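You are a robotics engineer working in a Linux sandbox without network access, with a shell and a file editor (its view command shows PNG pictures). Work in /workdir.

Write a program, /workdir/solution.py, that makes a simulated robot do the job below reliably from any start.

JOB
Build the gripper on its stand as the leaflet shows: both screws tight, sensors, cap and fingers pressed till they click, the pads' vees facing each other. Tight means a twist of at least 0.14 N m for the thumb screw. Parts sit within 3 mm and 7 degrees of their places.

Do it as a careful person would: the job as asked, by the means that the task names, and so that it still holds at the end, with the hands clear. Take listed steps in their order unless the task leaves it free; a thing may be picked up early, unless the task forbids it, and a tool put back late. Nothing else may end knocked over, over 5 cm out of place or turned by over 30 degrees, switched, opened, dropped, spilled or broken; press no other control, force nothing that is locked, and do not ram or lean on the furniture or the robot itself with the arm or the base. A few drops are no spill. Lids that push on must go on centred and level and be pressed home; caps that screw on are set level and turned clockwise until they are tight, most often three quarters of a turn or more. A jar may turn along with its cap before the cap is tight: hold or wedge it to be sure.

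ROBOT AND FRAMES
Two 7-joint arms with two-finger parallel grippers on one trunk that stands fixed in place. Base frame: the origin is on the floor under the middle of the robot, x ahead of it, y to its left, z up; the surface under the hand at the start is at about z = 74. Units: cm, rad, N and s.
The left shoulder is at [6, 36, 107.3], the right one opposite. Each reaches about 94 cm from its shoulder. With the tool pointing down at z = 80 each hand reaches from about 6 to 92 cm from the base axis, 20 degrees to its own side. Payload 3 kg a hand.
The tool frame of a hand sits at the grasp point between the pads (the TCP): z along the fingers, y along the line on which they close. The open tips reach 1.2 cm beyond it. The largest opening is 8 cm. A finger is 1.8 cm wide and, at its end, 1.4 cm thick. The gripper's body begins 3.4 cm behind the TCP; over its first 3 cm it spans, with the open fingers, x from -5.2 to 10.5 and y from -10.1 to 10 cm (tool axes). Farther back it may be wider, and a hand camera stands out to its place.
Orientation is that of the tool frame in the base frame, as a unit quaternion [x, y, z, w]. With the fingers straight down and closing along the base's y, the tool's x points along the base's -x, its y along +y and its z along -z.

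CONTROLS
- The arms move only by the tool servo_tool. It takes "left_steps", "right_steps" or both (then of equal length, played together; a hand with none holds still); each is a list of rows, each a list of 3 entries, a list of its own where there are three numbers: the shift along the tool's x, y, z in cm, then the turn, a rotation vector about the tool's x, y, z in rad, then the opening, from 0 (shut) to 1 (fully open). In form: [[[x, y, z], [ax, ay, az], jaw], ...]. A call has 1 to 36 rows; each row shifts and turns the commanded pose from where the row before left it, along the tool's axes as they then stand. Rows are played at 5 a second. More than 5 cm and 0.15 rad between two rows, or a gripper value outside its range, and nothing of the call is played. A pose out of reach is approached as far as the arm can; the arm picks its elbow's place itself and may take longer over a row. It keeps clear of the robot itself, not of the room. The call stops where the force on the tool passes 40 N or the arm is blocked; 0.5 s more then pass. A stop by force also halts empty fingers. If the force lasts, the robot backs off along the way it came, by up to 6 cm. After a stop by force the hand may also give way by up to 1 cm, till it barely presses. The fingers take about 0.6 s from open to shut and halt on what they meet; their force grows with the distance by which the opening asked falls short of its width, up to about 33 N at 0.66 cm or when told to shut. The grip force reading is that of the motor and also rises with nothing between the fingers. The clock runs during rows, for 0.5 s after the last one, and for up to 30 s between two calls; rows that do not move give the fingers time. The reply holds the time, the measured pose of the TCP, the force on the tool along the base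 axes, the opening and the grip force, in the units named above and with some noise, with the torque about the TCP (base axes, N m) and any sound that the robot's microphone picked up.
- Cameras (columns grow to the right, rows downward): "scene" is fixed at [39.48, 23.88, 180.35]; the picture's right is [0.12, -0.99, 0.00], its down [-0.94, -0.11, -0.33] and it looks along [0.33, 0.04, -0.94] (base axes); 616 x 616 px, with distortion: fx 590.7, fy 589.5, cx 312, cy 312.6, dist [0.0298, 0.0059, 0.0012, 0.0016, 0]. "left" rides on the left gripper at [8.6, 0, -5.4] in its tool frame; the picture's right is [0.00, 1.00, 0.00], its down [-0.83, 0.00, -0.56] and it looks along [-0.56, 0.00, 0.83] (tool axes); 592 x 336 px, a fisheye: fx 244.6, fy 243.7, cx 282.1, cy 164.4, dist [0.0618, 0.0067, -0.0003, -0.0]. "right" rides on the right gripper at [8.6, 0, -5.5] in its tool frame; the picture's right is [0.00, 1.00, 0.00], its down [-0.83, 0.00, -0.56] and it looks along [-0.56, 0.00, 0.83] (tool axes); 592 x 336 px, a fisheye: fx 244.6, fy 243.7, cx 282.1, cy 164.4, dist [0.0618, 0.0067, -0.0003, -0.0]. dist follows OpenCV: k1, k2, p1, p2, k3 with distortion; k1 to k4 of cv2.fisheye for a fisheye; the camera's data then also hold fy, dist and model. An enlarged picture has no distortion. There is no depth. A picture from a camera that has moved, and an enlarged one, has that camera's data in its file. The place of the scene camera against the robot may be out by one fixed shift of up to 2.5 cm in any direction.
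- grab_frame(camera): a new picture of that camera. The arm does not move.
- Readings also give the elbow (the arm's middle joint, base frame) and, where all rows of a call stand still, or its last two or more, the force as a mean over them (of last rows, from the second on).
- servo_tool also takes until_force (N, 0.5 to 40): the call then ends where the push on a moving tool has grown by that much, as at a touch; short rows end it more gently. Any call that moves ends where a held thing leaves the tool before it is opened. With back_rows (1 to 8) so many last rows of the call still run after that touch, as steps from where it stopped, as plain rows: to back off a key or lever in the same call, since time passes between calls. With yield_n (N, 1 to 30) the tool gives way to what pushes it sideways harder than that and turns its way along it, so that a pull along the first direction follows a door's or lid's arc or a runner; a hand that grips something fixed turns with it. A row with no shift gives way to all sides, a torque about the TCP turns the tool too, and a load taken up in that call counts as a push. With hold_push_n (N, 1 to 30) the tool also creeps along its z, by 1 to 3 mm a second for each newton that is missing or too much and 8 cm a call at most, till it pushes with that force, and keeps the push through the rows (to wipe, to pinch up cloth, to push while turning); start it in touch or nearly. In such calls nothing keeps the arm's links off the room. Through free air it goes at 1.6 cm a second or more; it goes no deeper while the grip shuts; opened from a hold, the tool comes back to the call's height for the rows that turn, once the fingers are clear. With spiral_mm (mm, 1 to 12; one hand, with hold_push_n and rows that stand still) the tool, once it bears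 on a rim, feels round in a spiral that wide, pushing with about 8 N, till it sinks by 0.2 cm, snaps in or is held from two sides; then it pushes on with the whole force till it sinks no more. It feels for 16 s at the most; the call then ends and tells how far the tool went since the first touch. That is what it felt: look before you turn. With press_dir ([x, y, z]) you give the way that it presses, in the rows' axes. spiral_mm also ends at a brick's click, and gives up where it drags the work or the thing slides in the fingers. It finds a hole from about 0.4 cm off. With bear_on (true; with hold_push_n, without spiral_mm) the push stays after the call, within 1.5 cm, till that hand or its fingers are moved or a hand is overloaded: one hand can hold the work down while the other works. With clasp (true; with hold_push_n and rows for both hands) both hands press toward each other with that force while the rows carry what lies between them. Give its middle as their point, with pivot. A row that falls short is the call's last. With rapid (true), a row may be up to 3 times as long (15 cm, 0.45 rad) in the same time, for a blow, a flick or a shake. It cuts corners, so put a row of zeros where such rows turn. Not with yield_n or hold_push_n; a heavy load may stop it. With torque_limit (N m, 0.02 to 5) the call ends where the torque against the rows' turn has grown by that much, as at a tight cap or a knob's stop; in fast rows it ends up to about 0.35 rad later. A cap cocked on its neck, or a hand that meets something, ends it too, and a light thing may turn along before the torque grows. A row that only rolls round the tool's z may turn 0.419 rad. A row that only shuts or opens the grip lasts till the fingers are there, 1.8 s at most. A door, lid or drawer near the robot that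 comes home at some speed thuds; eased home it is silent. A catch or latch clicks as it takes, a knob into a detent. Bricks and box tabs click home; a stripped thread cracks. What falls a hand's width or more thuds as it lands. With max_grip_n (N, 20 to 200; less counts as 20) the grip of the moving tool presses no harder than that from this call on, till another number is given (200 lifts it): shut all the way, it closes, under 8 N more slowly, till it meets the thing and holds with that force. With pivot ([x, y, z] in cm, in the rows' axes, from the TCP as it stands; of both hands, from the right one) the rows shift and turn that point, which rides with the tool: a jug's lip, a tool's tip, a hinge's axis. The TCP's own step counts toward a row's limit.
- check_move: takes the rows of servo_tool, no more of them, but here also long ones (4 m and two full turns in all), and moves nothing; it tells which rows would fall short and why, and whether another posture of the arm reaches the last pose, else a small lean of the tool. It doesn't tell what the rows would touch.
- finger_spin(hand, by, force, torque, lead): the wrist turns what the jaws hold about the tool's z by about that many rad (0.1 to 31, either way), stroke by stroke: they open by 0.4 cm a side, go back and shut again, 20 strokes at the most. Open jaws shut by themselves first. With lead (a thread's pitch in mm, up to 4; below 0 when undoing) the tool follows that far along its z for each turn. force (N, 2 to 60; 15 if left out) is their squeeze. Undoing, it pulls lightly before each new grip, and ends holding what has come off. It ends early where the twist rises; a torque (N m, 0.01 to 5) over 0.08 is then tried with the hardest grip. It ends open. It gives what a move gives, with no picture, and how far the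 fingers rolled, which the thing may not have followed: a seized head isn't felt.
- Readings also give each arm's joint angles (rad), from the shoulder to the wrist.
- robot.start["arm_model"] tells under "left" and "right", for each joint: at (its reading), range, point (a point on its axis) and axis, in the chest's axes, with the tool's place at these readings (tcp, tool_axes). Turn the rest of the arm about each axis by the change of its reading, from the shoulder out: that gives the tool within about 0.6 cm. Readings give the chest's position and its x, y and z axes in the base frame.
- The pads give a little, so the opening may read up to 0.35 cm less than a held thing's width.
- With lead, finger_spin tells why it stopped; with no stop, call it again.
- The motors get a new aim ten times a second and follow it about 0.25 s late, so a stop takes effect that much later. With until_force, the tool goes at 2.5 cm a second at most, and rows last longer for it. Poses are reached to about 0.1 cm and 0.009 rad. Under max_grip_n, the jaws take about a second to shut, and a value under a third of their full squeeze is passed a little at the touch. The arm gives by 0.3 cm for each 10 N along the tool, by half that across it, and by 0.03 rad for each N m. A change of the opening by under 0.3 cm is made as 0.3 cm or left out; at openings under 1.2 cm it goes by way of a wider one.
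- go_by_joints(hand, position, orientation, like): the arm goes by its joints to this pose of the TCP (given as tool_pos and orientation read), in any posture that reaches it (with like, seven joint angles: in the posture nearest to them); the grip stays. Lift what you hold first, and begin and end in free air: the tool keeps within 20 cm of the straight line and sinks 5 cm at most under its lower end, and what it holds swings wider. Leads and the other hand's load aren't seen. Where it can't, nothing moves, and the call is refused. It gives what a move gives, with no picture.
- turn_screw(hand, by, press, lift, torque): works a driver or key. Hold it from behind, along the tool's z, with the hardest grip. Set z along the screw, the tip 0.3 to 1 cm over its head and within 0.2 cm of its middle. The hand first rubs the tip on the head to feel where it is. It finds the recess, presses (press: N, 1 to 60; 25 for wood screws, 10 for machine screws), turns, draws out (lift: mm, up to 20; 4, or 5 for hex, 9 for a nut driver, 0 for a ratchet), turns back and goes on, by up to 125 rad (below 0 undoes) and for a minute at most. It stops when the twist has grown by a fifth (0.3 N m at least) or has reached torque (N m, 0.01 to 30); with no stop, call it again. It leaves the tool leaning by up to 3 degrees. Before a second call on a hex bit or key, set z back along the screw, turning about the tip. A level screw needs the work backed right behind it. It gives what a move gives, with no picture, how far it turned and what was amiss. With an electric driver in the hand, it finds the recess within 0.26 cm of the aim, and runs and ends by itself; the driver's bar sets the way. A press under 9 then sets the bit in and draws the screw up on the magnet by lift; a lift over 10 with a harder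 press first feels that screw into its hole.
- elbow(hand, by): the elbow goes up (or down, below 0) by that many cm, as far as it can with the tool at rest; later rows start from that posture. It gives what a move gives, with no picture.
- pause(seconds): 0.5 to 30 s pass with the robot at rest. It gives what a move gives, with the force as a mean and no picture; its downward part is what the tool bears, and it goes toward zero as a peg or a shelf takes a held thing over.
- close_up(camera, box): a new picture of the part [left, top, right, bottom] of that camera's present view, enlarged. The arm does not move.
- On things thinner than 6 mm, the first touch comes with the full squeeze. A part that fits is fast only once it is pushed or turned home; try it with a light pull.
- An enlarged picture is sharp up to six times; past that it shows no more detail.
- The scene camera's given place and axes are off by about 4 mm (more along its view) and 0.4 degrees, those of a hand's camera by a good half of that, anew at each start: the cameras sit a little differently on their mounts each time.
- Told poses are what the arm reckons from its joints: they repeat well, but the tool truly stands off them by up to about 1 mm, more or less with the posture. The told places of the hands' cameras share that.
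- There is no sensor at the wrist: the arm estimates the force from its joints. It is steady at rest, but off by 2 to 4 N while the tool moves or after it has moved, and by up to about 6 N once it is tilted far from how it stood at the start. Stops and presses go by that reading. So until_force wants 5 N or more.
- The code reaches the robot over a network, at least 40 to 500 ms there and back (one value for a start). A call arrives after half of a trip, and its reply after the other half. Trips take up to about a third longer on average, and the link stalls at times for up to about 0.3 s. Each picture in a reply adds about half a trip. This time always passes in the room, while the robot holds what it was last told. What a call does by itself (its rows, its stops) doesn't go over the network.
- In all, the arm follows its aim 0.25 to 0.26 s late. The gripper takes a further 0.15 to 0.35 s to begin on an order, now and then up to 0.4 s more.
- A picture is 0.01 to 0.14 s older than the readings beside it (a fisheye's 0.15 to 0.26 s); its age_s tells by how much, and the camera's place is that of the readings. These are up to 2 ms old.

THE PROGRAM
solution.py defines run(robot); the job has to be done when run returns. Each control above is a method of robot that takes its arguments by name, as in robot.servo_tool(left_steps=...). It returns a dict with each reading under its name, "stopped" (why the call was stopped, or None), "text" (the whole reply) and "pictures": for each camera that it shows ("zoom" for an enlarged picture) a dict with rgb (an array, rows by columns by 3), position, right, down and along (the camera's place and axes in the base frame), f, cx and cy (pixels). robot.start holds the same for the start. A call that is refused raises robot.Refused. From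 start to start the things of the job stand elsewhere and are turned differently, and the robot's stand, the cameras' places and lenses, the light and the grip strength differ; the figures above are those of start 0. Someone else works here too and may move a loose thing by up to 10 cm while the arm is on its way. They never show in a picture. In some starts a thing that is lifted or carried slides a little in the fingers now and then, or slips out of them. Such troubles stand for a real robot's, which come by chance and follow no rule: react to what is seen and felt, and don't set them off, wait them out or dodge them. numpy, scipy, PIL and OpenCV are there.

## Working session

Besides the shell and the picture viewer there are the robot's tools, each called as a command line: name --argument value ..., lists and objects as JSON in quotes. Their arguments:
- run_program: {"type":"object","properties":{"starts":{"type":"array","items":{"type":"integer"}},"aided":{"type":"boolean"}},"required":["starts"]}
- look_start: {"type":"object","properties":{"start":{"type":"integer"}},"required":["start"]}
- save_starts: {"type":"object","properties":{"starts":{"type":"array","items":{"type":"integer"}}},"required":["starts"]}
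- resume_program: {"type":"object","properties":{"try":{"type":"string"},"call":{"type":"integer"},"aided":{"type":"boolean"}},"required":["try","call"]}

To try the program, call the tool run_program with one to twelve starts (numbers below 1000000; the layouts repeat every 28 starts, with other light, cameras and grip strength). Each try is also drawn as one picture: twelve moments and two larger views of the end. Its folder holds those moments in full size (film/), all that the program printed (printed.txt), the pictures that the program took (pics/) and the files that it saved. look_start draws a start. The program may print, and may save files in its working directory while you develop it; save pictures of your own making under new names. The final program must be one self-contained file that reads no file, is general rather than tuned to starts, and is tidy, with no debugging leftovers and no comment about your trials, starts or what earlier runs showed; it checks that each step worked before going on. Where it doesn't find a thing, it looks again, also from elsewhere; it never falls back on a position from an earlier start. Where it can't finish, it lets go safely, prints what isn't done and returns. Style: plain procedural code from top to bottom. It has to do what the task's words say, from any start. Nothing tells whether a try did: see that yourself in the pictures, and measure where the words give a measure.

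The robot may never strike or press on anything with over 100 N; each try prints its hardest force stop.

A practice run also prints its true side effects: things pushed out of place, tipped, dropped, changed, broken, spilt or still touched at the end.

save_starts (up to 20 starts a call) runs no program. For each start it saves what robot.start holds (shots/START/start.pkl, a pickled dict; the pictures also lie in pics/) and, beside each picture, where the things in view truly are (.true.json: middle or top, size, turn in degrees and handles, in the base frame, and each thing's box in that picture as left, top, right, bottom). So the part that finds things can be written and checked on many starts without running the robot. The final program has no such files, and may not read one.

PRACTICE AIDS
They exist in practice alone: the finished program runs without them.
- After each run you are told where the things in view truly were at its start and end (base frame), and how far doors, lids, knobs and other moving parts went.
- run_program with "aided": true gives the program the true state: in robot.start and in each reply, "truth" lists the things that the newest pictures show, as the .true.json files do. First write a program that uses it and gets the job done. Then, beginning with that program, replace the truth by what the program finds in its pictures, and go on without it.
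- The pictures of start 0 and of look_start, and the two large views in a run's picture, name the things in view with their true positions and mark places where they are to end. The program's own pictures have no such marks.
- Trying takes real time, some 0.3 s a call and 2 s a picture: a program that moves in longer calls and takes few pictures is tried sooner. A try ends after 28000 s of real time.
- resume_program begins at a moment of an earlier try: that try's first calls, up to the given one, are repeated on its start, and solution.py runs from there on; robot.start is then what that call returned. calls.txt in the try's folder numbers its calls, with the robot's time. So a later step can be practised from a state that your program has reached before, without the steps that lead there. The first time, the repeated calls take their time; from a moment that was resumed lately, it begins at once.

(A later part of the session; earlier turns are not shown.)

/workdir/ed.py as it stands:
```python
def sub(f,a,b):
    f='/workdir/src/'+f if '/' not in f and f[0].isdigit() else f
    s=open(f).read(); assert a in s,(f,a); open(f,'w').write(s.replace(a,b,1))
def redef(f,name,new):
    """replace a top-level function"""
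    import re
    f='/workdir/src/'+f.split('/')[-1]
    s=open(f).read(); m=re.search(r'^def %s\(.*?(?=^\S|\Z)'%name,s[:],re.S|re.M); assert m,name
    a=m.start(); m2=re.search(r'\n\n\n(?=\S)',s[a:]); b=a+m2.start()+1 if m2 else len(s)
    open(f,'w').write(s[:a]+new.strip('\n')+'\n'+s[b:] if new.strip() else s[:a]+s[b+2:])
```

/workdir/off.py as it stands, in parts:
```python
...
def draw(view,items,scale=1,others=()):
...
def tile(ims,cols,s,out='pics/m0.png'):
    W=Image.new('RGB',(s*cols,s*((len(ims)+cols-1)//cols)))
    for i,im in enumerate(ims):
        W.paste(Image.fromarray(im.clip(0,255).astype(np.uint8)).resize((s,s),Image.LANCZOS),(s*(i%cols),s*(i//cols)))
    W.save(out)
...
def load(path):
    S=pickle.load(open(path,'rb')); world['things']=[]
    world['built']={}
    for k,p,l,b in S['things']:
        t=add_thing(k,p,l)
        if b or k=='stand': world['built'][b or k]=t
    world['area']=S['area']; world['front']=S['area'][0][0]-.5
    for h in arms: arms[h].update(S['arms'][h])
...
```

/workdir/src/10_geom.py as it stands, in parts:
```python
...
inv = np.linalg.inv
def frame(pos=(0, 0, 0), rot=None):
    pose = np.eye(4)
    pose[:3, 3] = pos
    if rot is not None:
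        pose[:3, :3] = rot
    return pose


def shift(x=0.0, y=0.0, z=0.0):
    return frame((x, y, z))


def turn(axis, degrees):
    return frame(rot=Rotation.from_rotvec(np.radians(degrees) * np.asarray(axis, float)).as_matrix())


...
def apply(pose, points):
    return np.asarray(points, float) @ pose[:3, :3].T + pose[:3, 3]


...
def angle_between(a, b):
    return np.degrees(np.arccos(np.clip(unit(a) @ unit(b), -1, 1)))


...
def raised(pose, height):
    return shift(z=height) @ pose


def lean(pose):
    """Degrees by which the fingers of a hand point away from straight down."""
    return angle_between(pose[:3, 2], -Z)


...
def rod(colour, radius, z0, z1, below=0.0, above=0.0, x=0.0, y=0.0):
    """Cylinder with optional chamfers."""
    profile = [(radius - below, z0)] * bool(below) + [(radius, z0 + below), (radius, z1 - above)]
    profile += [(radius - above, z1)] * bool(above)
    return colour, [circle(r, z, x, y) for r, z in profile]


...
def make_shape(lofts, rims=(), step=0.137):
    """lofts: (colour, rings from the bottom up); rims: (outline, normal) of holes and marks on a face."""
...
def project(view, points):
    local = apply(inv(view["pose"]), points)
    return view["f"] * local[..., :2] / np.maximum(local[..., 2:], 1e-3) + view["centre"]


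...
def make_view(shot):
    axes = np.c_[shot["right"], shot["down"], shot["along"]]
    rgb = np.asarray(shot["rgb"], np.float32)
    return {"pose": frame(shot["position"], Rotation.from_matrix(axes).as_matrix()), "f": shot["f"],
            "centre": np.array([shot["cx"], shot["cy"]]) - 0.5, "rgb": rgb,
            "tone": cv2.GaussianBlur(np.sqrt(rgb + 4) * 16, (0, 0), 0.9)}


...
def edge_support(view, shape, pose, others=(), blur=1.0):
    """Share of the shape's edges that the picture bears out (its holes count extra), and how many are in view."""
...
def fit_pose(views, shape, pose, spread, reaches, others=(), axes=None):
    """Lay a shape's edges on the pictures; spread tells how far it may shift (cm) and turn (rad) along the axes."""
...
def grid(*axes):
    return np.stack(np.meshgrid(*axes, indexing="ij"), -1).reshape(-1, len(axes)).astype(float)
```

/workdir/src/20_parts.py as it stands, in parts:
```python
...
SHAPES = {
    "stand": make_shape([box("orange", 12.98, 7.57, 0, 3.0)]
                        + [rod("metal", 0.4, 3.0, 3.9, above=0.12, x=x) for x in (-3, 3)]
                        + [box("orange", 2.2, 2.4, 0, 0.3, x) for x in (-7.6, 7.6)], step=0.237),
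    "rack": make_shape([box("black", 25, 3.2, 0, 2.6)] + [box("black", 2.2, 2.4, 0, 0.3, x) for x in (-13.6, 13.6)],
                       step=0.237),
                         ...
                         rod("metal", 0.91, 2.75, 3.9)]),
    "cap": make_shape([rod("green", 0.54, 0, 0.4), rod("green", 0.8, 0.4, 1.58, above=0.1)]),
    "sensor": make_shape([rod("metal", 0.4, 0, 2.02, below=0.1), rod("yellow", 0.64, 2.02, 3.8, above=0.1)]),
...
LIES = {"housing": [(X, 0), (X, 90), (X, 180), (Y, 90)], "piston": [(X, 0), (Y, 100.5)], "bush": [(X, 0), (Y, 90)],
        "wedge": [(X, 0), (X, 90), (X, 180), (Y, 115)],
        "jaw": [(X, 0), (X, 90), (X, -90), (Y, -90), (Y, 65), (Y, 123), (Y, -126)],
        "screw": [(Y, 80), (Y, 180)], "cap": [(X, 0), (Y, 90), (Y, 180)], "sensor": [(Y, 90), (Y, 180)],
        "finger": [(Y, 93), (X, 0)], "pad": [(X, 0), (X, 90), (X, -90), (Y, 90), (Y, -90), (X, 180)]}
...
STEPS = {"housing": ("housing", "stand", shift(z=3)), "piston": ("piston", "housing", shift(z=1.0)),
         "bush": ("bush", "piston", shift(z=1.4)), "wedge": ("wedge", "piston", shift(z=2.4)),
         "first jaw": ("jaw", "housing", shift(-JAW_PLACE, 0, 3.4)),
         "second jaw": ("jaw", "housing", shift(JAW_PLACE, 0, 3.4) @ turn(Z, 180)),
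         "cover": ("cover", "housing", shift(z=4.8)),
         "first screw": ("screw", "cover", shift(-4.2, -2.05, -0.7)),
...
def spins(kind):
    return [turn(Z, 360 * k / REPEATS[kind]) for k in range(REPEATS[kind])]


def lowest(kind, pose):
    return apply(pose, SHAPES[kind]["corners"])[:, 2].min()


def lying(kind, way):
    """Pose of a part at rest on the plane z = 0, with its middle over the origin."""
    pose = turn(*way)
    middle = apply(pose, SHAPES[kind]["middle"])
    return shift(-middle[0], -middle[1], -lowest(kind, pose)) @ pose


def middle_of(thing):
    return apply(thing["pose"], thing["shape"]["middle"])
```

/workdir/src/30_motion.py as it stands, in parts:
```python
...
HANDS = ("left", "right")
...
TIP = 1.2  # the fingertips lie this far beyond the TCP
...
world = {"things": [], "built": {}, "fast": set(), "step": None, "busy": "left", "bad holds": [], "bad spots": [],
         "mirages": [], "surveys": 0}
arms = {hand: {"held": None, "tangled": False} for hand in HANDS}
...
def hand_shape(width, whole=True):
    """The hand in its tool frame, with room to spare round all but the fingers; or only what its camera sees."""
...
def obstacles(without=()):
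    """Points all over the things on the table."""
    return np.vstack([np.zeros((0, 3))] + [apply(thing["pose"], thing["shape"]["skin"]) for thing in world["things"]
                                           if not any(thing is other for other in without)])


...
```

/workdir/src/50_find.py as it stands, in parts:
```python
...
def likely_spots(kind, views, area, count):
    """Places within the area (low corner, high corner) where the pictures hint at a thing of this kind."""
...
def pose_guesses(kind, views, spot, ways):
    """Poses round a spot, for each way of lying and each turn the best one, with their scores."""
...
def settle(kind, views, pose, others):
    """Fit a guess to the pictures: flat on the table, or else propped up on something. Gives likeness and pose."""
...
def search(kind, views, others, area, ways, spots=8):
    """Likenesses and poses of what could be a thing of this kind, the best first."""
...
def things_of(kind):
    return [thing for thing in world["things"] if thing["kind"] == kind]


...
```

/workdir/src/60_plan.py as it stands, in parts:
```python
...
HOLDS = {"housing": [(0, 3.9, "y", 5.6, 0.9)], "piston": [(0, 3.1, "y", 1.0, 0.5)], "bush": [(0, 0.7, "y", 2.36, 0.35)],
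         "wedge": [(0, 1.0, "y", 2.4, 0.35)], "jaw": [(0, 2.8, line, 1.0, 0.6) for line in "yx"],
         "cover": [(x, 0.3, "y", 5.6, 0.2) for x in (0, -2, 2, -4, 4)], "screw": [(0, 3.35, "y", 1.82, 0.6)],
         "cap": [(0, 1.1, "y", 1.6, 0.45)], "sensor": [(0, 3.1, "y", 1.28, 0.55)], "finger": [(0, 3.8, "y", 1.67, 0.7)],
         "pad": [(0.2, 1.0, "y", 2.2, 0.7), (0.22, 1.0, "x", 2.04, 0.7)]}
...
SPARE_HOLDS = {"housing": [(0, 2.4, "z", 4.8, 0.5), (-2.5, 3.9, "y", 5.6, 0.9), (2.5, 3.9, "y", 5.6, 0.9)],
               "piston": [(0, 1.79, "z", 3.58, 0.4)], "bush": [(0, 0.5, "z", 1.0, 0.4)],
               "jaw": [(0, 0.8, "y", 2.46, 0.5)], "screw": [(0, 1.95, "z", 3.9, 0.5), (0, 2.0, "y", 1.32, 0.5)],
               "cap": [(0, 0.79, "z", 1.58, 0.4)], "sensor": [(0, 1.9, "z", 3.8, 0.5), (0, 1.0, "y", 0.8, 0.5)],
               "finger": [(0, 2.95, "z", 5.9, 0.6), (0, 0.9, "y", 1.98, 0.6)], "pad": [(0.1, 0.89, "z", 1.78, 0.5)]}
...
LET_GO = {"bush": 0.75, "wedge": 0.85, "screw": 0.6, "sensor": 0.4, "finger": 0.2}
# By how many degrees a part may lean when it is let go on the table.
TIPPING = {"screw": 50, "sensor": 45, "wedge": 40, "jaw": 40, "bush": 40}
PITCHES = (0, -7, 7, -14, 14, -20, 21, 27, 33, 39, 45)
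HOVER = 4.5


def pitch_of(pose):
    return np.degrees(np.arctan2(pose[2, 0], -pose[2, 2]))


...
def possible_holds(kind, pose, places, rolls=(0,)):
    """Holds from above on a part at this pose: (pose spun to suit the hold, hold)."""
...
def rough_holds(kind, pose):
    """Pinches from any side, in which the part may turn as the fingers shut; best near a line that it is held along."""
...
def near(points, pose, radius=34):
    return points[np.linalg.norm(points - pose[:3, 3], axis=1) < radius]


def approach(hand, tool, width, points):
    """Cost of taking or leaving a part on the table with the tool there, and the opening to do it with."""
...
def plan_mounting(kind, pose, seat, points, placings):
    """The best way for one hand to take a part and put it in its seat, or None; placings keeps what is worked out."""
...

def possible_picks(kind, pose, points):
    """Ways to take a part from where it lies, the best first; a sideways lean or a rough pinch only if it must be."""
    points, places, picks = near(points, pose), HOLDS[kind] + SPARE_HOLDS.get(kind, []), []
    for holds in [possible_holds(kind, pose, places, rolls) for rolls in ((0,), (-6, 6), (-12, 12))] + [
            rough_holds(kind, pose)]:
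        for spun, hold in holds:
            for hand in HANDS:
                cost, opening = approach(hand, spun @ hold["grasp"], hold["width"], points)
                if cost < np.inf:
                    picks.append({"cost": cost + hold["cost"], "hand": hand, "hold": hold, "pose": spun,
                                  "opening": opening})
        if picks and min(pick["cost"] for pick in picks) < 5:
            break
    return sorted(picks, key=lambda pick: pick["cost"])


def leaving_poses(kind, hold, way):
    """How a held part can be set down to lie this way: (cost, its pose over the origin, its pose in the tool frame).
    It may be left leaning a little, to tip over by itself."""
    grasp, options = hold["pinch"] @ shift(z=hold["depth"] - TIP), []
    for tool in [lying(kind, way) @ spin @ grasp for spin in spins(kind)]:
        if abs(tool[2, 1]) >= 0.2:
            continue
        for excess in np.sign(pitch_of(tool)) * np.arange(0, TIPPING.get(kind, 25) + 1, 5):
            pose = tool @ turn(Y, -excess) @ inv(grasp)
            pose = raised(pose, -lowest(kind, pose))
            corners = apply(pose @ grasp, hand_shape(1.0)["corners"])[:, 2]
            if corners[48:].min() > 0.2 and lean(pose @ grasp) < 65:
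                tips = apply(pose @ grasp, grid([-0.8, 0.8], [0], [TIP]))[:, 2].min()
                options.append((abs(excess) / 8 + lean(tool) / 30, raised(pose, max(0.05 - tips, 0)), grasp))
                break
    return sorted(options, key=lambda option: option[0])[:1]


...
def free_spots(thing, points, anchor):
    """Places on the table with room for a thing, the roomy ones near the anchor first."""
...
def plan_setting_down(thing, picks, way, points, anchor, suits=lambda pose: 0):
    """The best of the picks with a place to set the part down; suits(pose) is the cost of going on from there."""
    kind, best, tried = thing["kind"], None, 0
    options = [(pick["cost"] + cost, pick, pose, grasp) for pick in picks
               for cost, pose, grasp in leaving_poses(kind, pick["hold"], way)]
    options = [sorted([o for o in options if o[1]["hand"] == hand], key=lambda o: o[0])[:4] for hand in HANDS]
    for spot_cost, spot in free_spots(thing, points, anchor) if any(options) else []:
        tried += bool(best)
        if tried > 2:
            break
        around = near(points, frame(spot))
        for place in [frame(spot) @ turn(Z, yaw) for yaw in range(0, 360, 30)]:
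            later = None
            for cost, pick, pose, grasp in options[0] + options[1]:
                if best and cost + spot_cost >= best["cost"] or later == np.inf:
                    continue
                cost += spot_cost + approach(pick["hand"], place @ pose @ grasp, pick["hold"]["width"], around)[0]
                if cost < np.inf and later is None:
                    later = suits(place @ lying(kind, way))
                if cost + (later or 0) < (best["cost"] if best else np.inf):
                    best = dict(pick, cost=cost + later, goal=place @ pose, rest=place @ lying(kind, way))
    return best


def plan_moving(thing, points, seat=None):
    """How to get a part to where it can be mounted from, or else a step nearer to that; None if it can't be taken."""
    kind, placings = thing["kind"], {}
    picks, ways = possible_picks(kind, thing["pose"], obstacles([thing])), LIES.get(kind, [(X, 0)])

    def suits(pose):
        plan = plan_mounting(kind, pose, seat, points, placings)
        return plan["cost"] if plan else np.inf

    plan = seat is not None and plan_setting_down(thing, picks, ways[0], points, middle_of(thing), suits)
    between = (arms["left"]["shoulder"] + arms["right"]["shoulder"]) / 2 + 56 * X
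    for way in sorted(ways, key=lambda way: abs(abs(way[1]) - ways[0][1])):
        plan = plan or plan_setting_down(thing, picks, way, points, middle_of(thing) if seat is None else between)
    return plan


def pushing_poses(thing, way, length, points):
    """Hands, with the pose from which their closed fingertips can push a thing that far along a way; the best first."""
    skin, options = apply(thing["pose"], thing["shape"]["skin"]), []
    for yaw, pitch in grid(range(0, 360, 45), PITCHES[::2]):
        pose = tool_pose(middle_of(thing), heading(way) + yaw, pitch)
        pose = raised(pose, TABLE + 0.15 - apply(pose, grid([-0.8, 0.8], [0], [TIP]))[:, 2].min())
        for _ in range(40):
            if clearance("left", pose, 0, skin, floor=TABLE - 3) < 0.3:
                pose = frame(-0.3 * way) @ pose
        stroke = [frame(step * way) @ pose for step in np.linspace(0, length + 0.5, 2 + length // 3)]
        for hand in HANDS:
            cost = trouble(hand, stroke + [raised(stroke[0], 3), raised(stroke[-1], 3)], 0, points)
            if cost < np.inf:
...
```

```bash
cd /workdir; ls runs/032_start122/pics | grep png | tr '\n' ' ' | cut -c1-2000; cat > /tmp/cap.py <<'EOF'
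exec(open('off.py').read())
load('runs/032_start122/'+sorted(f.split('/')[-1] for f in glob.glob('runs/032_start122/state_*'))[-1])
def pic(n,hand='right'):
    j=json.load(open('runs/032_start122/pics/%03d_zoom.json'%n)); j['rgb']=np.array(Image.open('runs/032_start122/pics/%03d_zoom.png'%n).convert('RGB'))
    v=make_view(j); v['pose']=v['pose']@arms[hand]['mount']; v['hand']=[]; v['table']=arms[hand]['table']; return v
V=[pic(n) for n in (238,251,253,263,265,277)]
for r,ch,cb in ((.54,0,0),(.48,.12,.08),(.45,.12,.08),(.43,.12,.08),(.45,.15,.1),(.48,.15,.1)):
    SHAPES['cap']=make_shape([rod("green", r, 0, 0.4, below=ch), rod("green", 0.8, 0.4, 1.58, below=cb, above=0.1)])
    out=[];ims=[]
    for v in V:
        v['open']=np.ones((592,592),np.float32)
        F=search('cap',[v],[],(np.array([70,-38]),np.array([88,-5])),LIES['cap'],1)
        sc,p=F[0]; out.append((round(sc,2),round(p[2,2],1)))
        c=project(v,apply(p,SHAPES['cap']['middle'])).astype(int); ims.append(draw(v,[(SHAPES['cap'],p)],2)[2*c[1]-260:2*c[1]+260,2*c[0]-260:2*c[0]+260])
    print(r,ch,cb,out)
    if (r,ch)==(.45,.12): tile(ims,3,500)
EOF
python3 /tmp/cap.py
```

```text
000_left.png 000_right.png 000_scene.png 005_zoom.png 007_zoom.png 008_zoom.png 009_zoom.png 015_zoom.png 017_zoom.png 018_zoom.png 019_zoom.png 022_zoom.png 024_zoom.png 027_zoom.png 032_zoom.png 034_zoom.png 037_zoom.png 040_zoom.png 053_zoom.png 061_zoom.png 066_zoom.png 069_zoom.png 077_zoom.png 083_zoom.png 085_zoom.png 097_zoom.png 099_zoom.png 101_zoom.png 109_zoom.png 114_zoom.png 117_zoom.png 124_zoom.png 129_zoom.png 132_zoom.png 138_zoom.png 144_zoom.png 147_zoom.png 154_zoom.png 160_zoom.png 163_zoom.png 170_zoom.png 176_zoom.png 178_zoom.png 186_zoom.png 193_zoom.png 207_zoom.png 211_zoom.png 213_zoom.png 220_zoom.png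 229_zoom.png 241_zoom.png 244_zoom.png 262_zoom.png 264_zoom.png 266_zoom.png 276_zoom.png 279_zoom.png 289_zoom.png 291_zoom.png 293_zoom.png 295_zoom.png 305_zoom.png 307_zoom.png 310_zoom.png 320_zoom.png 322_zoom.png 324_zoom.png 336_zoom.png 338_zoom.png 348_zoom.png 350_zoom.png 361_zoom.png 363_zoom.png 373_zoom.png 375_zoom.png 385_zoom.png 387_zoom.png 398_zoom.png 400_zoom.png 410_zoom.png Traceback (most recent call last):
  File "/tmp/cap.py", line 6, in <module>
    V=[pic(n) for n in (238,251,253,263,265,277)]
       ~~~^^^
  File "/tmp/cap.py", line 4, in pic
    j=json.load(open('runs/032_start122/pics/%03d_zoom.json'%n)); j['rgb']=np.array(Image.open('runs/032_start122/pics/%03d_zoom.png'%n).convert('RGB'))
                ~~~~^^^^^^^^^^^^^^^^^^^^^^^^^^^^^^^^^^^^^^^^^^^
FileNotFoundError: [Errno 2] No such file or directory: 'runs/032_start122/pics/238_zoom.json'
```

```bash
cd /workdir; sed -i 's/(238,251,253,263,265,277)/(266,279,289,291,293,305)/' /tmp/cap.py; python3 /tmp/cap.py
```

```text
0.54 0 0 [(np.float64(0.72), np.float64(1.0)), (np.float64(0.6), np.float64(-0.0)), (np.float64(0.7), np.float64(1.0)), (np.float64(0.72), np.float64(1.0)), (np.float64(0.54), np.float64(-0.0)), (np.float64(0.56), np.float64(1.0))]
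0.48 0.12 0.08 [(np.float64(0.78), np.float64(1.0)), (np.float64(0.61), np.float64(-0.0)), (np.float64(0.69), np.float64(1.0)), (np.float64(0.72), np.float64(1.0)), (np.float64(0.58), np.float64(-0.0)), (np.float64(0.69), np.float64(-0.0))]
0.45 0.12 0.08 [(np.float64(0.78), np.float64(1.0)), (np.float64(0.63), np.float64(-0.0)), (np.float64(0.69), np.float64(1.0)), (np.float64(0.66), np.float64(-0.0)), (np.float64(0.62), np.float64(-0.0)), (np.float64(0.75), np.float64(-0.0))]
0.43 0.12 0.08 [(np.float64(0.78), np.float64(1.0)), (np.float64(0.63), np.float64(-0.0)), (np.float64(0.69), np.float64(1.0)), (np.float64(0.67), np.float64(-0.0)), (np.float64(0.61), np.float64(-0.0)), (np.float64(0.73), np.float64(-0.0))]
0.45 0.15 0.1 [(np.float64(0.73), np.float64(1.0)), (np.float64(0.59), np.float64(-0.0)), (np.float64(0.69), np.float64(1.0)), (np.float64(0.66), np.float64(-0.0)), (np.float64(0.62), np.float64(-0.0)), (np.float64(0.73), np.float64(0.0))]
0.48 0.15 0.1 [(np.float64(0.73), np.float64(1.0)), (np.float64(0.58), np.float64(-0.0)), (np.float64(0.69), np.float64(1.0)), (np.float64(0.72), np.float64(1.0)), (np.float64(0.58), np.float64(-0.0)), (np.float64(0.7), np.float64(0.0))]
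```

View /workdir/pics/m0.png

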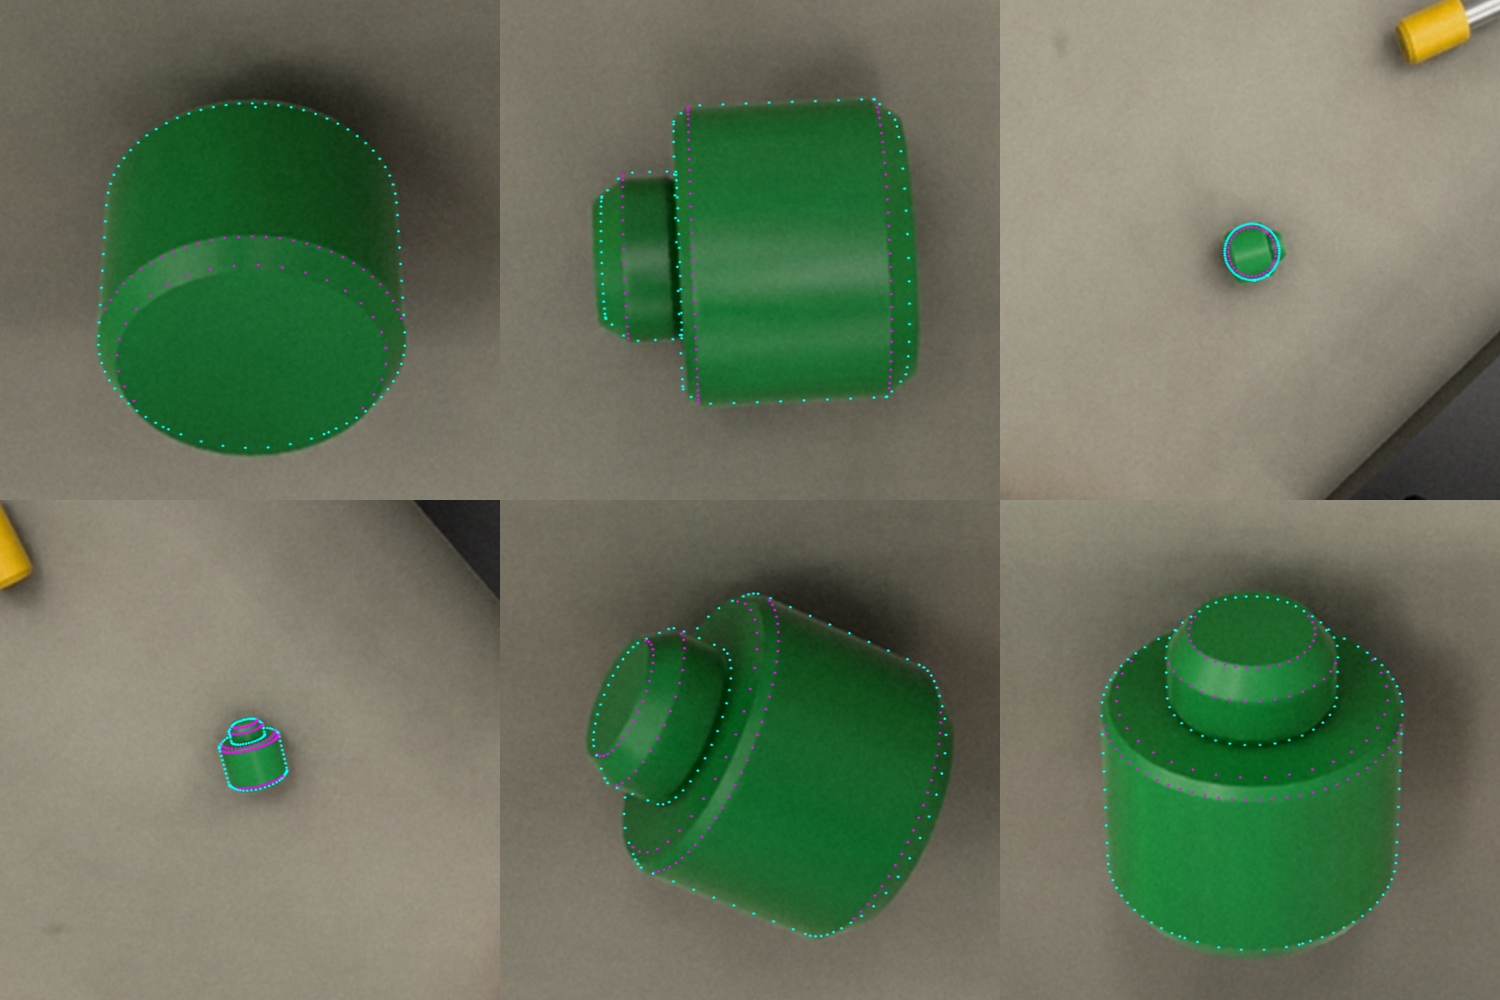

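```bash
cd /workdir; cat > /tmp/cap2.py <<'EOF'
exec(open('/tmp/cap.py').read().split('V=[')[0])
V=[pic(n) for n in (266,279,293,305,320,322,324,336,338,348,350)]
def mk(r,ch,cb,l,L,ct,R): return make_shape([rod("green", r, 0, l, below=ch), rod("green", R, l, L, below=cb, above=ct)])
P=[.45,.12,.06,.4,1.6,.1,.8]; SHAPES['cap']=mk(*P); F=[]
for v in V:
    v['open']=np.ones((592,592),np.float32)
    c=(np.array([70,-38]),np.array([88,5]))
    sp=likely_spots('cap',[v],c,1)[0]
    f=[settle('cap',[v],g,[]) for _,g in pose_guesses('cap',[v],sp,LIES['cap'])[:12]]
    F.append(max(f,key=lambda a:a[0])[1]); print(sorted({(round(float(a),2),round(float(b[2,2]))) for a,b in f})[::-1][:6])
def sc(P):
    s=mk(*P); o=[]
    for v,p in zip(V,F):
        q=fit_pose([v],s,p,(.3,.3,.1,.01,.01,.1),(8,5,3,3)); o.append(edge_support(v,s,q)[0])
    return np.mean(o)
b=sc(P)
for it in range(3):
    for i in range(7):
        for d in(-.02,.02):
            Q=list(P); Q[i]+=d; s=sc(Q)
            if s>b: b,P=s,Q
    print(b,np.round(P,3))
EOF
python3 /tmp/cap2.py
```

```text
[(0.79, 1), (0.61, 0), (0.6, 0), (0.46, 0), (0.41, -1), (0.28, 0)]
[(0.67, 0), (0.66, 0), (0.44, 0), (0.33, 0), (0.32, 0), (0.28, 1)]
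[(0.64, 0), (0.59, 0), (0.49, 0), (0.47, 0), (0.34, 0), (0.32, 0)]
[(0.74, 0), (0.66, 0), (0.53, 1), (0.44, -1), (0.37, 0), (0.36, 0)]
[(0.78, -1), (0.61, 0), (0.6, 0), (0.54, 1), (0.51, 0), (0.49, 0)]
[(0.73, -1), (0.53, 0), (0.52, 0), (0.47, 1), (0.41, 0), (0.4, 0)]
[(0.7, -1), (0.5, 0), (0.41, 1), (0.39, 0), (0.35, 0), (0.34, 0)]
[(0.87, 0), (0.53, 0), (0.5, 1), (0.45, 0), (0.43, 0), (0.42, -1)]
[(0.86, 0), (0.52, 0), (0.5, 1), (0.46, 0), (0.42, -1), (0.4, 0)]
[(0.77, 0), (0.76, 0), (0.55, 0), (0.54, 0), (0.48, 1), (0.38, 0)]
[(0.86, 0), (0.53, 0), (0.52, 0), (0.49, 1), (0.42, -1), (0.41, 0)]
0.7886795056306238 [0.43 0.1  0.06 0.42 1.6  0.12 0.8 ]
0.7945991933072203 [0.43 0.1  0.04 0.42 1.6  0.12 0.8 ]
0.8003253086728006 [0.45 0.12 0.04 0.42 1.6  0.12 0.8 ]
```

```bash
cd /workdir; cat > /tmp/e.py <<'EOF'
import sys; sys.path.insert(0,'/workdir')
from ed import *
sub('20_parts.py','''"cap": make_shape([rod("green", 0.54, 0, 0.4), rod("green", 0.8, 0.4, 1.58, above=0.1)]),''',
 '''"cap": make_shape([rod("green", 0.44, 0, 0.41, below=0.11), rod("green", 0.8, 0.41, 1.6, 0.05, 0.11)]),''')
sub('60_plan.py','"cap": [(0, 0.79, "z", 1.58, 0.4)]','"cap": [(0, 0.8, "z", 1.6, 0.4)]')
redef('60_plan.py','leaving_poses','''
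def leaving_poses(kind, hold, way, height):
    """How a held part can be set down to lie this way, on something so high above the table: (cost, its pose over
    the origin, its pose in the tool frame). It may be left leaning a little, to tip over by itself."""
    grasp, options = hold["pinch"] @ shift(z=hold["depth"] - TIP), []
    for tool in [lying(kind, way) @ spin @ grasp for spin in spins(kind)]:
        if abs(tool[2, 1]) >= 0.2:
            continue
        for excess in np.sign(pitch_of(tool)) * np.arange(0, TIPPING.get((kind, way[1]), TIPPING.get(kind, 25)) + 1, 5):
            pose = tool @ turn(Y, -excess) @ inv(grasp)
            pose = raised(pose, -lowest(kind, pose))
            corners = apply(pose @ grasp, hand_shape(1.0)["corners"])[:, 2]
            if corners[48:].min() + height > 0.2 and lean(pose @ grasp) < 68:
                tips = apply(pose @ grasp, grid([-0.9, 0.9], [0], [TIP]))[:, 2].min()
                options.append((abs(excess) / 8 + lean(tool) / 30, raised(pose, max(0.08 - tips, 0)), grasp))
                break
    return sorted(options, key=lambda option: option[0])[:1]
''')
sub('60_plan.py','''# By how many degrees a part may lean when it is let go on the table.
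TIPPING = {"screw": 50, "sensor": 45, "wedge": 40, "jaw": 40, "bush": 40}''','''# By how many degrees a part may lean when it is set down; the cap, set on its plug, has only a small foot.
TIPPING = {"screw": 50, "sensor": 45, "wedge": 40, "jaw": 40, "bush": 40, ("cap", 0): 10}''')
sub('60_plan.py','''    kind, best, tried = thing["kind"], None, 0
    options = [(pick["cost"] + cost, pick, pose, grasp) for pick in picks
               for cost, pose, grasp in leaving_poses(kind, pick["hold"], way)]
''','''    kind, best, tried = thing["kind"], None, 0
    height, spots = 0, free_spots(thing, points, anchor)
    if (kind, way[1]) == ("cap", 0) and things_of("rack"):
        # Only on top of the rack can the hand lean far enough to stand the cap up.
        height = SHAPES["rack"]["size"][2]
        spots = [(0, apply(things_of("rack")[0]["pose"], [x, 0, height])) for x in (-2.5, 2.5, -7.5, 7.5)]
    options = [(pick["cost"] + cost, pick, pose, grasp) for pick in picks
               for cost, pose, grasp in leaving_poses(kind, pick["hold"], way, height)]
''')
sub('60_plan.py','for spot_cost, spot in free_spots(thing, points, anchor) if any(options) else []:','for spot_cost, spot in spots if any(options) else []:')
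EOF
python3 /tmp/e.py
cat > /tmp/cp.py <<'EOF'
exec(open('off.py').read())
import time
for run,pos in (('032_start122',(79.6,-31.4)),('032_start122',(82,-10)),('032_start119',(62,20)),('032_start125',(80,-25))):
    f=[f for f in sorted(glob.glob('runs/%s/state_*'%run)) if 'second_screw' in f][0]
    load(f); cap=things_of('cap')[0]; seat=world['built']['cover']['pose']@STEPS['cap'][2]
    for way in LIES['cap'][1:]:
      for yaw in range(0,360,60) if way[1]==90 else [0]:
        cap['pose']=frame((*pos,74))@turn(Z,yaw)@lying('cap',way); t=time.time(); log=[]
        for k in range(6):
            if plan_mounting('cap',cap['pose'],seat,obstacles([cap]),{}): log.append('MOUNT'); break
            p=plan_moving(cap,obstacles([cap]),seat)
            if not p: log.append('STUCK'); break
            log.append('%s %s lean %d tilt %d ->%s z%.0f'%(p['hand'][0],p['hold']['name'][3:],lean(p['goal']@p['hold']['grasp']),angle_between(p['goal'][:3,2],p['rest'][:3,2]),p['rest'][:3,3].round(),p['rest'][2,2])); cap['pose']=p['rest']
        print(pos,way[1],yaw,'%.0fs'%(time.time()-t),' | '.join(log))
EOF
python3 /tmp/cp.py
```

```text
(79.6, -31.4) 90 0 2s r ('y', 0, -90) lean 0 tilt 0 ->[ 79. -12.  75.] z0 | r ('y', 0, -90) lean 0 tilt 0 ->[ 79. -12.  75.] z0 | r ('y', 0, -90) lean 0 tilt 0 ->[ 79. -12.  75.] z0 | r ('y', 0, -90) lean 0 tilt 0 ->[ 79. -12.  75.] z0 | r ('y', 0, -90) lean 0 tilt 0 ->[ 79. -12.  75.] z0 | r ('y', 0, -90) lean 0 tilt 0 ->[ 79. -12.  75.] z0
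(79.6, -31.4) 90 60 2s r ('y', 0, -90) lean 0 tilt 0 ->[ 79. -12.  75.] z0 | r ('y', 0, -90) lean 0 tilt 0 ->[ 79. -12.  75.] z0 | r ('y', 0, -90) lean 0 tilt 0 ->[ 79. -12.  75.] z0 | r ('y', 0, -90) lean 0 tilt 0 ->[ 79. -12.  75.] z0 | r ('y', 0, -90) lean 0 tilt 0 ->[ 79. -12.  75.] z0 | r ('y', 0, -90) lean 0 tilt 0 ->[ 79. -12.  75.] z0
(79.6, -31.4) 90 120 2s r ('y', 0, -90) lean 0 tilt 0 ->[ 79. -12.  75.] z0 | r ('y', 0, -90) lean 0 tilt 0 ->[ 79. -12.  75.] z0 | r ('y', 0, -90) lean 0 tilt 0 ->[ 79. -12.  75.] z0 | r ('y', 0, -90) lean 0 tilt 0 ->[ 79. -12.  75.] z0 | r ('y', 0, -90) lean 0 tilt 0 ->[ 79. -12.  75.] z0 | r ('y', 0, -90) lean 0 tilt 0 ->[ 79. -12.  75.] z0
(79.6, -31.4) 90 180 2s r ('y', 0, 76) lean 66 tilt 10 ->[ 72. -28.  77.] z1 | MOUNT
(79.6, -31.4) 90 240 2s r ('y', 0, 70) lean 65 tilt 4 ->[ 72. -28.  77.] z1 | MOUNT
(79.6, -31.4) 90 300 2s r ('y', 0, 70) lean 65 tilt 4 ->[ 72. -28.  77.] z1 | MOUNT
(79.6, -31.4) 180 0 4s r ('y', 0, 160) lean 50 tilt 19 ->[71. 20. 75.] z0 | l ('z', 0, -90) lean 0 tilt 0 ->[71. 25. 75.] z0 | l ('y', 0, 70) lean 65 tilt 4 ->[ 72. -13.  77.] z1 | MOUNT
(82, -10) 90 0 2s r ('z', 180, 76) lean 0 tilt 0 ->[ 79. -12.  75.] z0 | r ('y', 0, -90) lean 0 tilt 0 ->[ 79. -12.  75.] z0 | r ('y', 0, -90) lean 0 tilt 0 ->[ 79. -12.  75.] z0 | r ('y', 0, -90) lean 0 tilt 0 ->[ 79. -12.  75.] z0 | r ('y', 0, -90) lean 0 tilt 0 ->[ 79. -12.  75.] z0 | r ('y', 0, -90) lean 0 tilt 0 ->[ 79. -12.  75.] z0
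(82, -10) 90 60 2s r ('y', 0, -97) lean 7 tilt 0 ->[ 79. -12.  75.] z0 | r ('y', 0, -90) lean 0 tilt 0 ->[ 79. -12.  75.] z0 | r ('y', 0, -90) lean 0 tilt 0 ->[ 79. -12.  75.] z0 | r ('y', 0, -90) lean 0 tilt 0 ->[ 79. -12.  75.] z0 | r ('y', 0, -90) lean 0 tilt 0 ->[ 79. -12.  75.] z0 | r ('y', 0, -90) lean 0 tilt 0 ->[ 79. -12.  75.] z0
(82, -10) 90 120 2s r ('y', 0, -76) lean 13 tilt 0 ->[ 80. -13.  75.] z0 | r ('y', 0, -90) lean 0 tilt 0 ->[ 79. -12.  75.] z0 | r ('y', 0, -90) lean 0 tilt 0 ->[ 79. -12.  75.] z0 | r ('y', 0, -90) lean 0 tilt 0 ->[ 79. -12.  75.] z0 | r ('y', 0, -90) lean 0 tilt 0 ->[ 79. -12.  75.] z0 | r ('y', 0, -90) lean 0 tilt 0 ->[ 79. -12.  75.] z0
(82, -10) 90 180 2s r ('z', 0, -104) lean 0 tilt 0 ->[ 79. -13.  75.] z0 | r ('y', 0, -90) lean 0 tilt 0 ->[ 79. -12.  75.] z0 | r ('y', 0, -90) lean 0 tilt 0 ->[ 79. -12.  75.] z0 | r ('y', 0, -90) lean 0 tilt 0 ->[ 79. -12.  75.] z0 | r ('y', 0, -90) lean 0 tilt 0 ->[ 79. -12.  75.] z0 | r ('y', 0, -90) lean 0 tilt 0 ->[ 79. -12.  75.] z0
(82, -10) 90 240 2s r ('y', 0, 70) lean 65 tilt 4 ->[ 72. -28.  77.] z1 | MOUNT
(82, -10) 90 300 2s r ('y', 0, 104) lean 14 tilt 0 ->[ 79. -12.  75.] z0 | r ('y', 0, -90) lean 0 tilt 0 ->[ 79. -12.  75.] z0 | r ('y', 0, -90) lean 0 tilt 0 ->[ 79. -12.  75.] z0 | r ('y', 0, -90) lean 0 tilt 0 ->[ 79. -12.  75.] z0 | r ('y', 0, -90) lean 0 tilt 0 ->[ 79. -12.  75.] z0 | r ('y', 0, -90) lean 0 tilt 0 ->[ 79. -12.  75.] z0
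(82, -10) 180 0 4s r ('y', 0, 166) lean 51 tilt 25 ->[71. 20. 75.] z0 | l ('z', 0, -90) lean 0 tilt 0 ->[71. 25. 75.] z0 | l ('y', 0, 70) lean 65 tilt 4 ->[ 72. -13.  77.] z1 | MOUNT
(62, 20) 90 0 3s l ('y', 0, -90) lean 0 tilt 0 ->[74. -0. 75.] z0 | l ('y', 0, -90) lean 0 tilt 0 ->[74. -0. 75.] z0 | l ('y', 0, -90) lean 0 tilt 0 ->[74. -0. 75.] z0 | l ('y', 0, -90) lean 0 tilt 0 ->[74. -0. 75.] z0 | l ('y', 0, -90) lean 0 tilt 0 ->[74. -0. 75.] z0 | l ('y', 0, -90) lean 0 tilt 0 ->[74. -0. 75.] z0
(62, 20) 90 60 2s l ('z', 0, -90) lean 0 tilt 0 ->[74.  0. 75.] z0 | l ('y', 0, -90) lean 0 tilt 0 ->[74. -0. 75.] z0 | l ('y', 0, -90) lean 0 tilt 0 ->[74. -0. 75.] z0 | l ('y', 0, -90) lean 0 tilt 0 ->[74. -0. 75.] z0 | l ('y', 0, -90) lean 0 tilt 0 ->[74. -0. 75.] z0 | l ('y', 0, -90) lean 0 tilt 0 ->[74. -0. 75.] z0
(62, 20) 90 120 3s l ('y', 0, -45) lean 35 tilt 9 ->[67. -9. 77.] z1 | MOUNT
(62, 20) 90 180 3s r ('y', 0, 70) lean 65 tilt 4 ->[ 67. -14.  77.] z1 | MOUNT
(62, 20) 90 240 2s l ('y', 0, -45) lean 35 tilt 9 ->[67. -9. 77.] z1 | MOUNT
(62, 20) 90 300 2s r ('z', 180, 83) lean 6 tilt 0 ->[74.  0. 75.] z0 | l ('y', 0, -90) lean 0 tilt 0 ->[74. -0. 75.] z0 | l ('y', 0, -90) lean 0 tilt 0 ->[74. -0. 75.] z0 | l ('y', 0, -90) lean 0 tilt 0 ->[74. -0. 75.] z0 | l ('y', 0, -90) lean 0 tilt 0 ->[74. -0. 75.] z0 | l ('y', 0, -90) lean 0 tilt 0 ->[74. -0. 75.] z0
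(62, 20) 180 0 5s l ('y', 0, -141) lean 26 tilt 25 ->[75. -4. 75.] z0 | r ('y', 0, 70) lean 65 tilt 4 ->[ 67. -14.  77.] z1 | MOUNT
(80, -25) 90 0 3s r ('y', 0, -90) lean 0 tilt 0 ->[68. 15. 75.] z0 | r ('y', 0, 70) lean 65 tilt 4 ->[ 67. -39.  77.] z1 | MOUNT
(80, -25) 90 60 3s r ('y', 0, -90) lean 0 tilt 0 ->[68. 15. 75.] z0 | r ('y', 0, 70) lean 65 tilt 4 ->[ 67. -39.  77.] z1 | MOUNT
(80, -25) 90 120 3s r ('y', 0, 76) lean 66 tilt 10 ->[ 67. -39.  77.] z1 | MOUNT
(80, -25) 90 180 3s r ('y', 0, 90) lean 0 tilt 0 ->[68. 15. 75.] z0 | r ('y', 0, 70) lean 65 tilt 4 ->[ 67. -39.  77.] z1 | MOUNT
(80, -25) 90 240 3s r ('y', 0, 70) lean 65 tilt 4 ->[ 67. -39.  77.] z1 | MOUNT
(80, -25) 90 300 2s r ('y', 0, 76) lean 66 tilt 10 ->[ 67. -39.  77.] z1 | MOUNT
(80, -25) 180 0 4s r ('y', 0, 160) lean 50 tilt 19 ->[66. 15. 75.] z0 | l ('y', 0, -90) lean 0 tilt 0 ->[66. 15. 75.] z0 | l ('y', 0, -90) lean 0 tilt 0 ->[66. 15. 75.] z0 | l ('y', 0, -90) lean 0 tilt 0 ->[66. 15. 75.] z0 | l ('y', 0, -90) lean 0 tilt 0 ->[66. 15. 75.] z0 | l ('y', 0, -90) lean 0 tilt 0 ->[66. 15. 75.] z0
```

```bash
cd /workdir; cat > /tmp/e.py <<'EOF'
import sys; sys.path.insert(0,'/workdir')
from ed import *
redef('60_plan.py','plan_moving','''
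def plan_moving(thing, points, seat=None):
    """How to get a part to where it can be mounted from, or else a step nearer to that; None if it can't be taken.
    Without a seat, any free place will do."""
    kind, placings, picks = thing["kind"], {}, possible_picks(thing["kind"], thing["pose"], obstacles([thing]))
    usual = LIES.get(kind, [(X, 0)])[0]
    ways = sorted(LIES.get(kind, [usual]), key=lambda way: abs(abs(way[1]) - usual[1]))

    def mounting(pose):
        plan = plan_mounting(kind, pose, seat, points, placings)
        return plan["cost"] if plan else np.inf

    def righting(pose):
        holds = possible_holds(kind, pose, HOLDS[kind] + SPARE_HOLDS.get(kind, []))
        holds = [(spun, hold) for spun, hold in holds if leaving_poses(kind, hold, usual, 3)]
        plan = plan_setting_down(thing, picks_with(holds, near(points, pose)), usual, points, pose[:3, 3])
        return plan["cost"] if plan else FAR_OFF

    if seat is None:
        return next(filter(None, (plan_setting_down(thing, picks, way, points, middle_of(thing)) for way in ways)), None)
    between = (arms["left"]["shoulder"] + arms["right"]["shoulder"]) / 2 + 56 * X
    best = plan_setting_down(thing, picks, usual, points, middle_of(thing), mounting)
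    for way in ways:
        if not best or best["cost"] > FAR_OFF:
            plan = plan_setting_down(thing, picks, way, points, between, righting)
            best = plan if not best or plan and plan["cost"] < FAR_OFF else best
    return best
''')
redef('60_plan.py','possible_picks','''
def picks_with(holds, points):
    """The holds that a hand can get to, the best first."""
    picks = []
    for spun, hold in holds:
        for hand in HANDS:
            cost, opening = approach(hand, spun @ hold["grasp"], hold["width"], points)
            picks.append({"cost": cost + hold["cost"], "hand": hand, "hold": hold, "pose": spun, "opening": opening})
    return sorted([pick for pick in picks if pick["cost"] < np.inf], key=lambda pick: pick["cost"])


def possible_picks(kind, pose, points):
    """Ways to take a part from where it lies, the best first; a sideways lean or a rough pinch only if it must be."""
    points, places, picks = near(points, pose), HOLDS[kind] + SPARE_HOLDS.get(kind, []), []
    square = [possible_holds(kind, pose, places, rolls) for rolls in ((0,), (-6, 6), (-12, 12))]
    for holds in square + [rough_holds(kind, pose)]:
        picks = sorted(picks + picks_with(holds, points), key=lambda pick: pick["cost"])
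        if picks and picks[0]["cost"] < 5:
            break
    return picks
''')
sub('60_plan.py','HOVER = 4.5\n','HOVER = 4.5\nFAR_OFF = 100  # the cost of a move after which a part still needs two more\n')
EOF
python3 /tmp/e.py; python3 /tmp/cp.py | cut -c1-250
```

```text
(79.6, -31.4) 90 0 6s r ('y', 0, 90) lean 0 tilt 0 ->[ 80. -12.  75.] z0 | r ('y', 0, 70) lean 65 tilt 4 ->[ 72. -28.  77.] z1 | MOUNT
(79.6, -31.4) 90 60 5s r ('y', 0, -90) lean 0 tilt 0 ->[ 79. -14.  75.] z0 | r ('y', 0, 70) lean 65 tilt 4 ->[ 72. -28.  77.] z1 | MOUNT
(79.6, -31.4) 90 120 5s r ('y', 0, 90) lean 0 tilt 0 ->[ 80. -12.  75.] z0 | r ('y', 0, 70) lean 65 tilt 4 ->[ 72. -28.  77.] z1 | MOUNT
(79.6, -31.4) 90 180 2s r ('y', 0, 76) lean 66 tilt 10 ->[ 72. -28.  77.] z1 | MOUNT
(79.6, -31.4) 90 240 2s r ('y', 0, 70) lean 65 tilt 4 ->[ 72. -28.  77.] z1 | MOUNT
(79.6, -31.4) 90 300 2s r ('y', 0, 70) lean 65 tilt 4 ->[ 72. -28.  77.] z1 | MOUNT
(79.6, -31.4) 180 0 5s r ('y', 0, 160) lean 50 tilt 19 ->[ 80. -31.  75.] z0 | r ('y', 0, 76) lean 66 tilt 10 ->[ 72. -28.  77.] z1 | MOUNT
(82, -10) 90 0 5s r ('z', 180, 76) lean 0 tilt 0 ->[ 80. -12.  75.] z0 | r ('y', 0, 70) lean 65 tilt 4 ->[ 72. -28.  77.] z1 | MOUNT
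(82, -10) 90 60 5s r ('y', 0, -97) lean 7 tilt 0 ->[ 79. -14.  75.] z0 | r ('y', 0, 70) lean 65 tilt 4 ->[ 72. -28.  77.] z1 | MOUNT
(82, -10) 90 120 5s r ('y', 0, -76) lean 13 tilt 0 ->[ 80. -12.  75.] z0 | r ('y', 0, 70) lean 65 tilt 4 ->[ 72. -28.  77.] z1 | MOUNT
(82, -10) 90 180 5s r ('z', 0, -104) lean 0 tilt 0 ->[ 80. -12.  75.] z0 | r ('y', 0, 70) lean 65 tilt 4 ->[ 72. -28.  77.] z1 | MOUNT
(82, -10) 90 240 2s r ('y', 0, 70) lean 65 tilt 4 ->[ 72. -28.  77.] z1 | MOUNT
(82, -10) 90 300 5s r ('y', 0, 104) lean 14 tilt 0 ->[ 80. -14.  75.] z0 | r ('y', 0, 70) lean 65 tilt 4 ->[ 72. -28.  77.] z1 | MOUNT
(82, -10) 180 0 4s r ('y', 0, 160) lean 50 tilt 19 ->[ 80. -31.  75.] z0 | r ('y', 0, 76) lean 66 tilt 10 ->[ 72. -28.  77.] z1 | MOUNT
(62, 20) 90 0 8s l ('y', 0, -90) lean 0 tilt 0 ->[74.  1. 75.] z0 | r ('y', 0, 70) lean 65 tilt 4 ->[ 67. -14.  77.] z1 | MOUNT
(62, 20) 90 60 8s r ('z', 0, -104) lean 0 tilt 0 ->[74. -2. 75.] z0 | r ('y', 0, 70) lean 65 tilt 4 ->[ 67. -14.  77.] z1 | MOUNT
(62, 20) 90 120 3s l ('y', 0, -45) lean 35 tilt 9 ->[67. -9. 77.] z1 | MOUNT
(62, 20) 90 180 3s r ('y', 0, 70) lean 65 tilt 4 ->[ 67. -14.  77.] z1 | MOUNT
(62, 20) 90 240 2s l ('y', 0, -45) lean 35 tilt 9 ->[67. -9. 77.] z1 | MOUNT
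(62, 20) 90 300 9s r ('z', 180, 83) lean 6 tilt 0 ->[74. -2. 75.] z0 | r ('y', 0, 70) lean 65 tilt 4 ->[ 67. -14.  77.] z1 | MOUNT
(62, 20) 180 0 5s l ('y', 0, -141) lean 26 tilt 25 ->[75. -4. 75.] z0 | r ('y', 0, 70) lean 65 tilt 4 ->[ 67. -14.  77.] z1 | MOUNT
(80, -25) 90 0 8s r ('y', 0, -90) lean 0 tilt 0 ->[68. 15. 75.] z0 | r ('y', 0, 70) lean 65 tilt 4 ->[ 67. -39.  77.] z1 | MOUNT
(80, -25) 90 60 8s r ('y', 0, -90) lean 0 tilt 0 ->[68. 15. 75.] z0 | r ('y', 0, 70) lean 65 tilt 4 ->[ 67. -39.  77.] z1 | MOUNT
(80, -25) 90 120 2s r ('y', 0, 76) lean 66 tilt 10 ->[ 67. -39.  77.] z1 | MOUNT
(80, -25) 90 180 8s r ('y', 0, 90) lean 0 tilt 0 ->[68. 15. 75.] z0 | r ('y', 0, 70) lean 65 tilt 4 ->[ 67. -39.  77.] z1 | MOUNT
(80, -25) 90 240 2s r ('y', 0, 70) lean 65 tilt 4 ->[ 67. -39.  77.] z1 | MOUNT
(80, -25) 90 300 2s r ('y', 0, 76) lean 66 tilt 10 ->[ 67. -39.  77.] z1 | MOUNT
(80, -25) 180 0 22s r ('y', 0, 160) lean 50 tilt 19 ->[66. 15. 75.] z0 | l ('y', 0, -90) lean 0 tilt 0 ->[68. 15. 75.] z0 | r ('y', 0, 70) lean 65 tilt 4 ->[ 67. -39.  77.] z1 | MOUNT
```

```bash
cd /workdir; cat > allways.py <<'EOF'
exec(open('off.py').read())
import time
rng=np.random.default_rng(int(sys.argv[1])); names=list(STEPS)
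for i,step in enumerate(names):
    kind,host,seat=STEPS[step]
    if kind not in LIES or step.startswith('second'): continue
    for way in LIES[kind]:
      for rep in range(3):
        run=rng.choice([118,119,120,121,123,124,125,126]); tag=names[i-1].replace(' ','_') if i else 'survey'
        load([f for f in sorted(glob.glob('runs/032_start%d/state_*'%run)) if f.endswith('_'+tag+'.pkl')][0])
        t=[t for t in things_of(kind) if t['loose']][0]; goal=world['built'][host]['pose']@seat; st=world['built']['stand']['pose'][:3,3]
        while True:
            pos=st+[rng.uniform(-14,8),rng.uniform(-25,25),0]; t['pose']=frame(pos)@turn(Z,rng.uniform(0,360))@lying(kind,way)
            if cKDTree(obstacles([t])).query(apply(t['pose'],t['shape']['skin']))[0].min()>1.5: break
        t0=time.time(); log=[]
        for k in range(6):
            if plan_mounting(kind,t['pose'],goal,obstacles([t]),{}): log.append('MOUNT'); break
            p=plan_moving(t,obstacles([t]),goal)
            if not p: log.append('STUCK'); break
            log.append('%s %s l%d t%d z%.1f'%(p['hand'][0],p['hold']['name'][1:],lean(p['goal']@p['hold']['grasp']),angle_between(p['goal'][2,:3],p['rest'][2,:3]),p['rest'][2,2])); t['pose']=p['rest']
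        print(kind,'XY'[int(way[0][1])],way[1],run,(pos-st)[:2].round(),'%.0fs'%(time.time()-t0),' | '.join(log).replace('np.float64',''),flush=True)
EOF
nohup python3 allways.py 1 > /tmp/allways1.txt 2>&1 &
```

```text
(no output)
```

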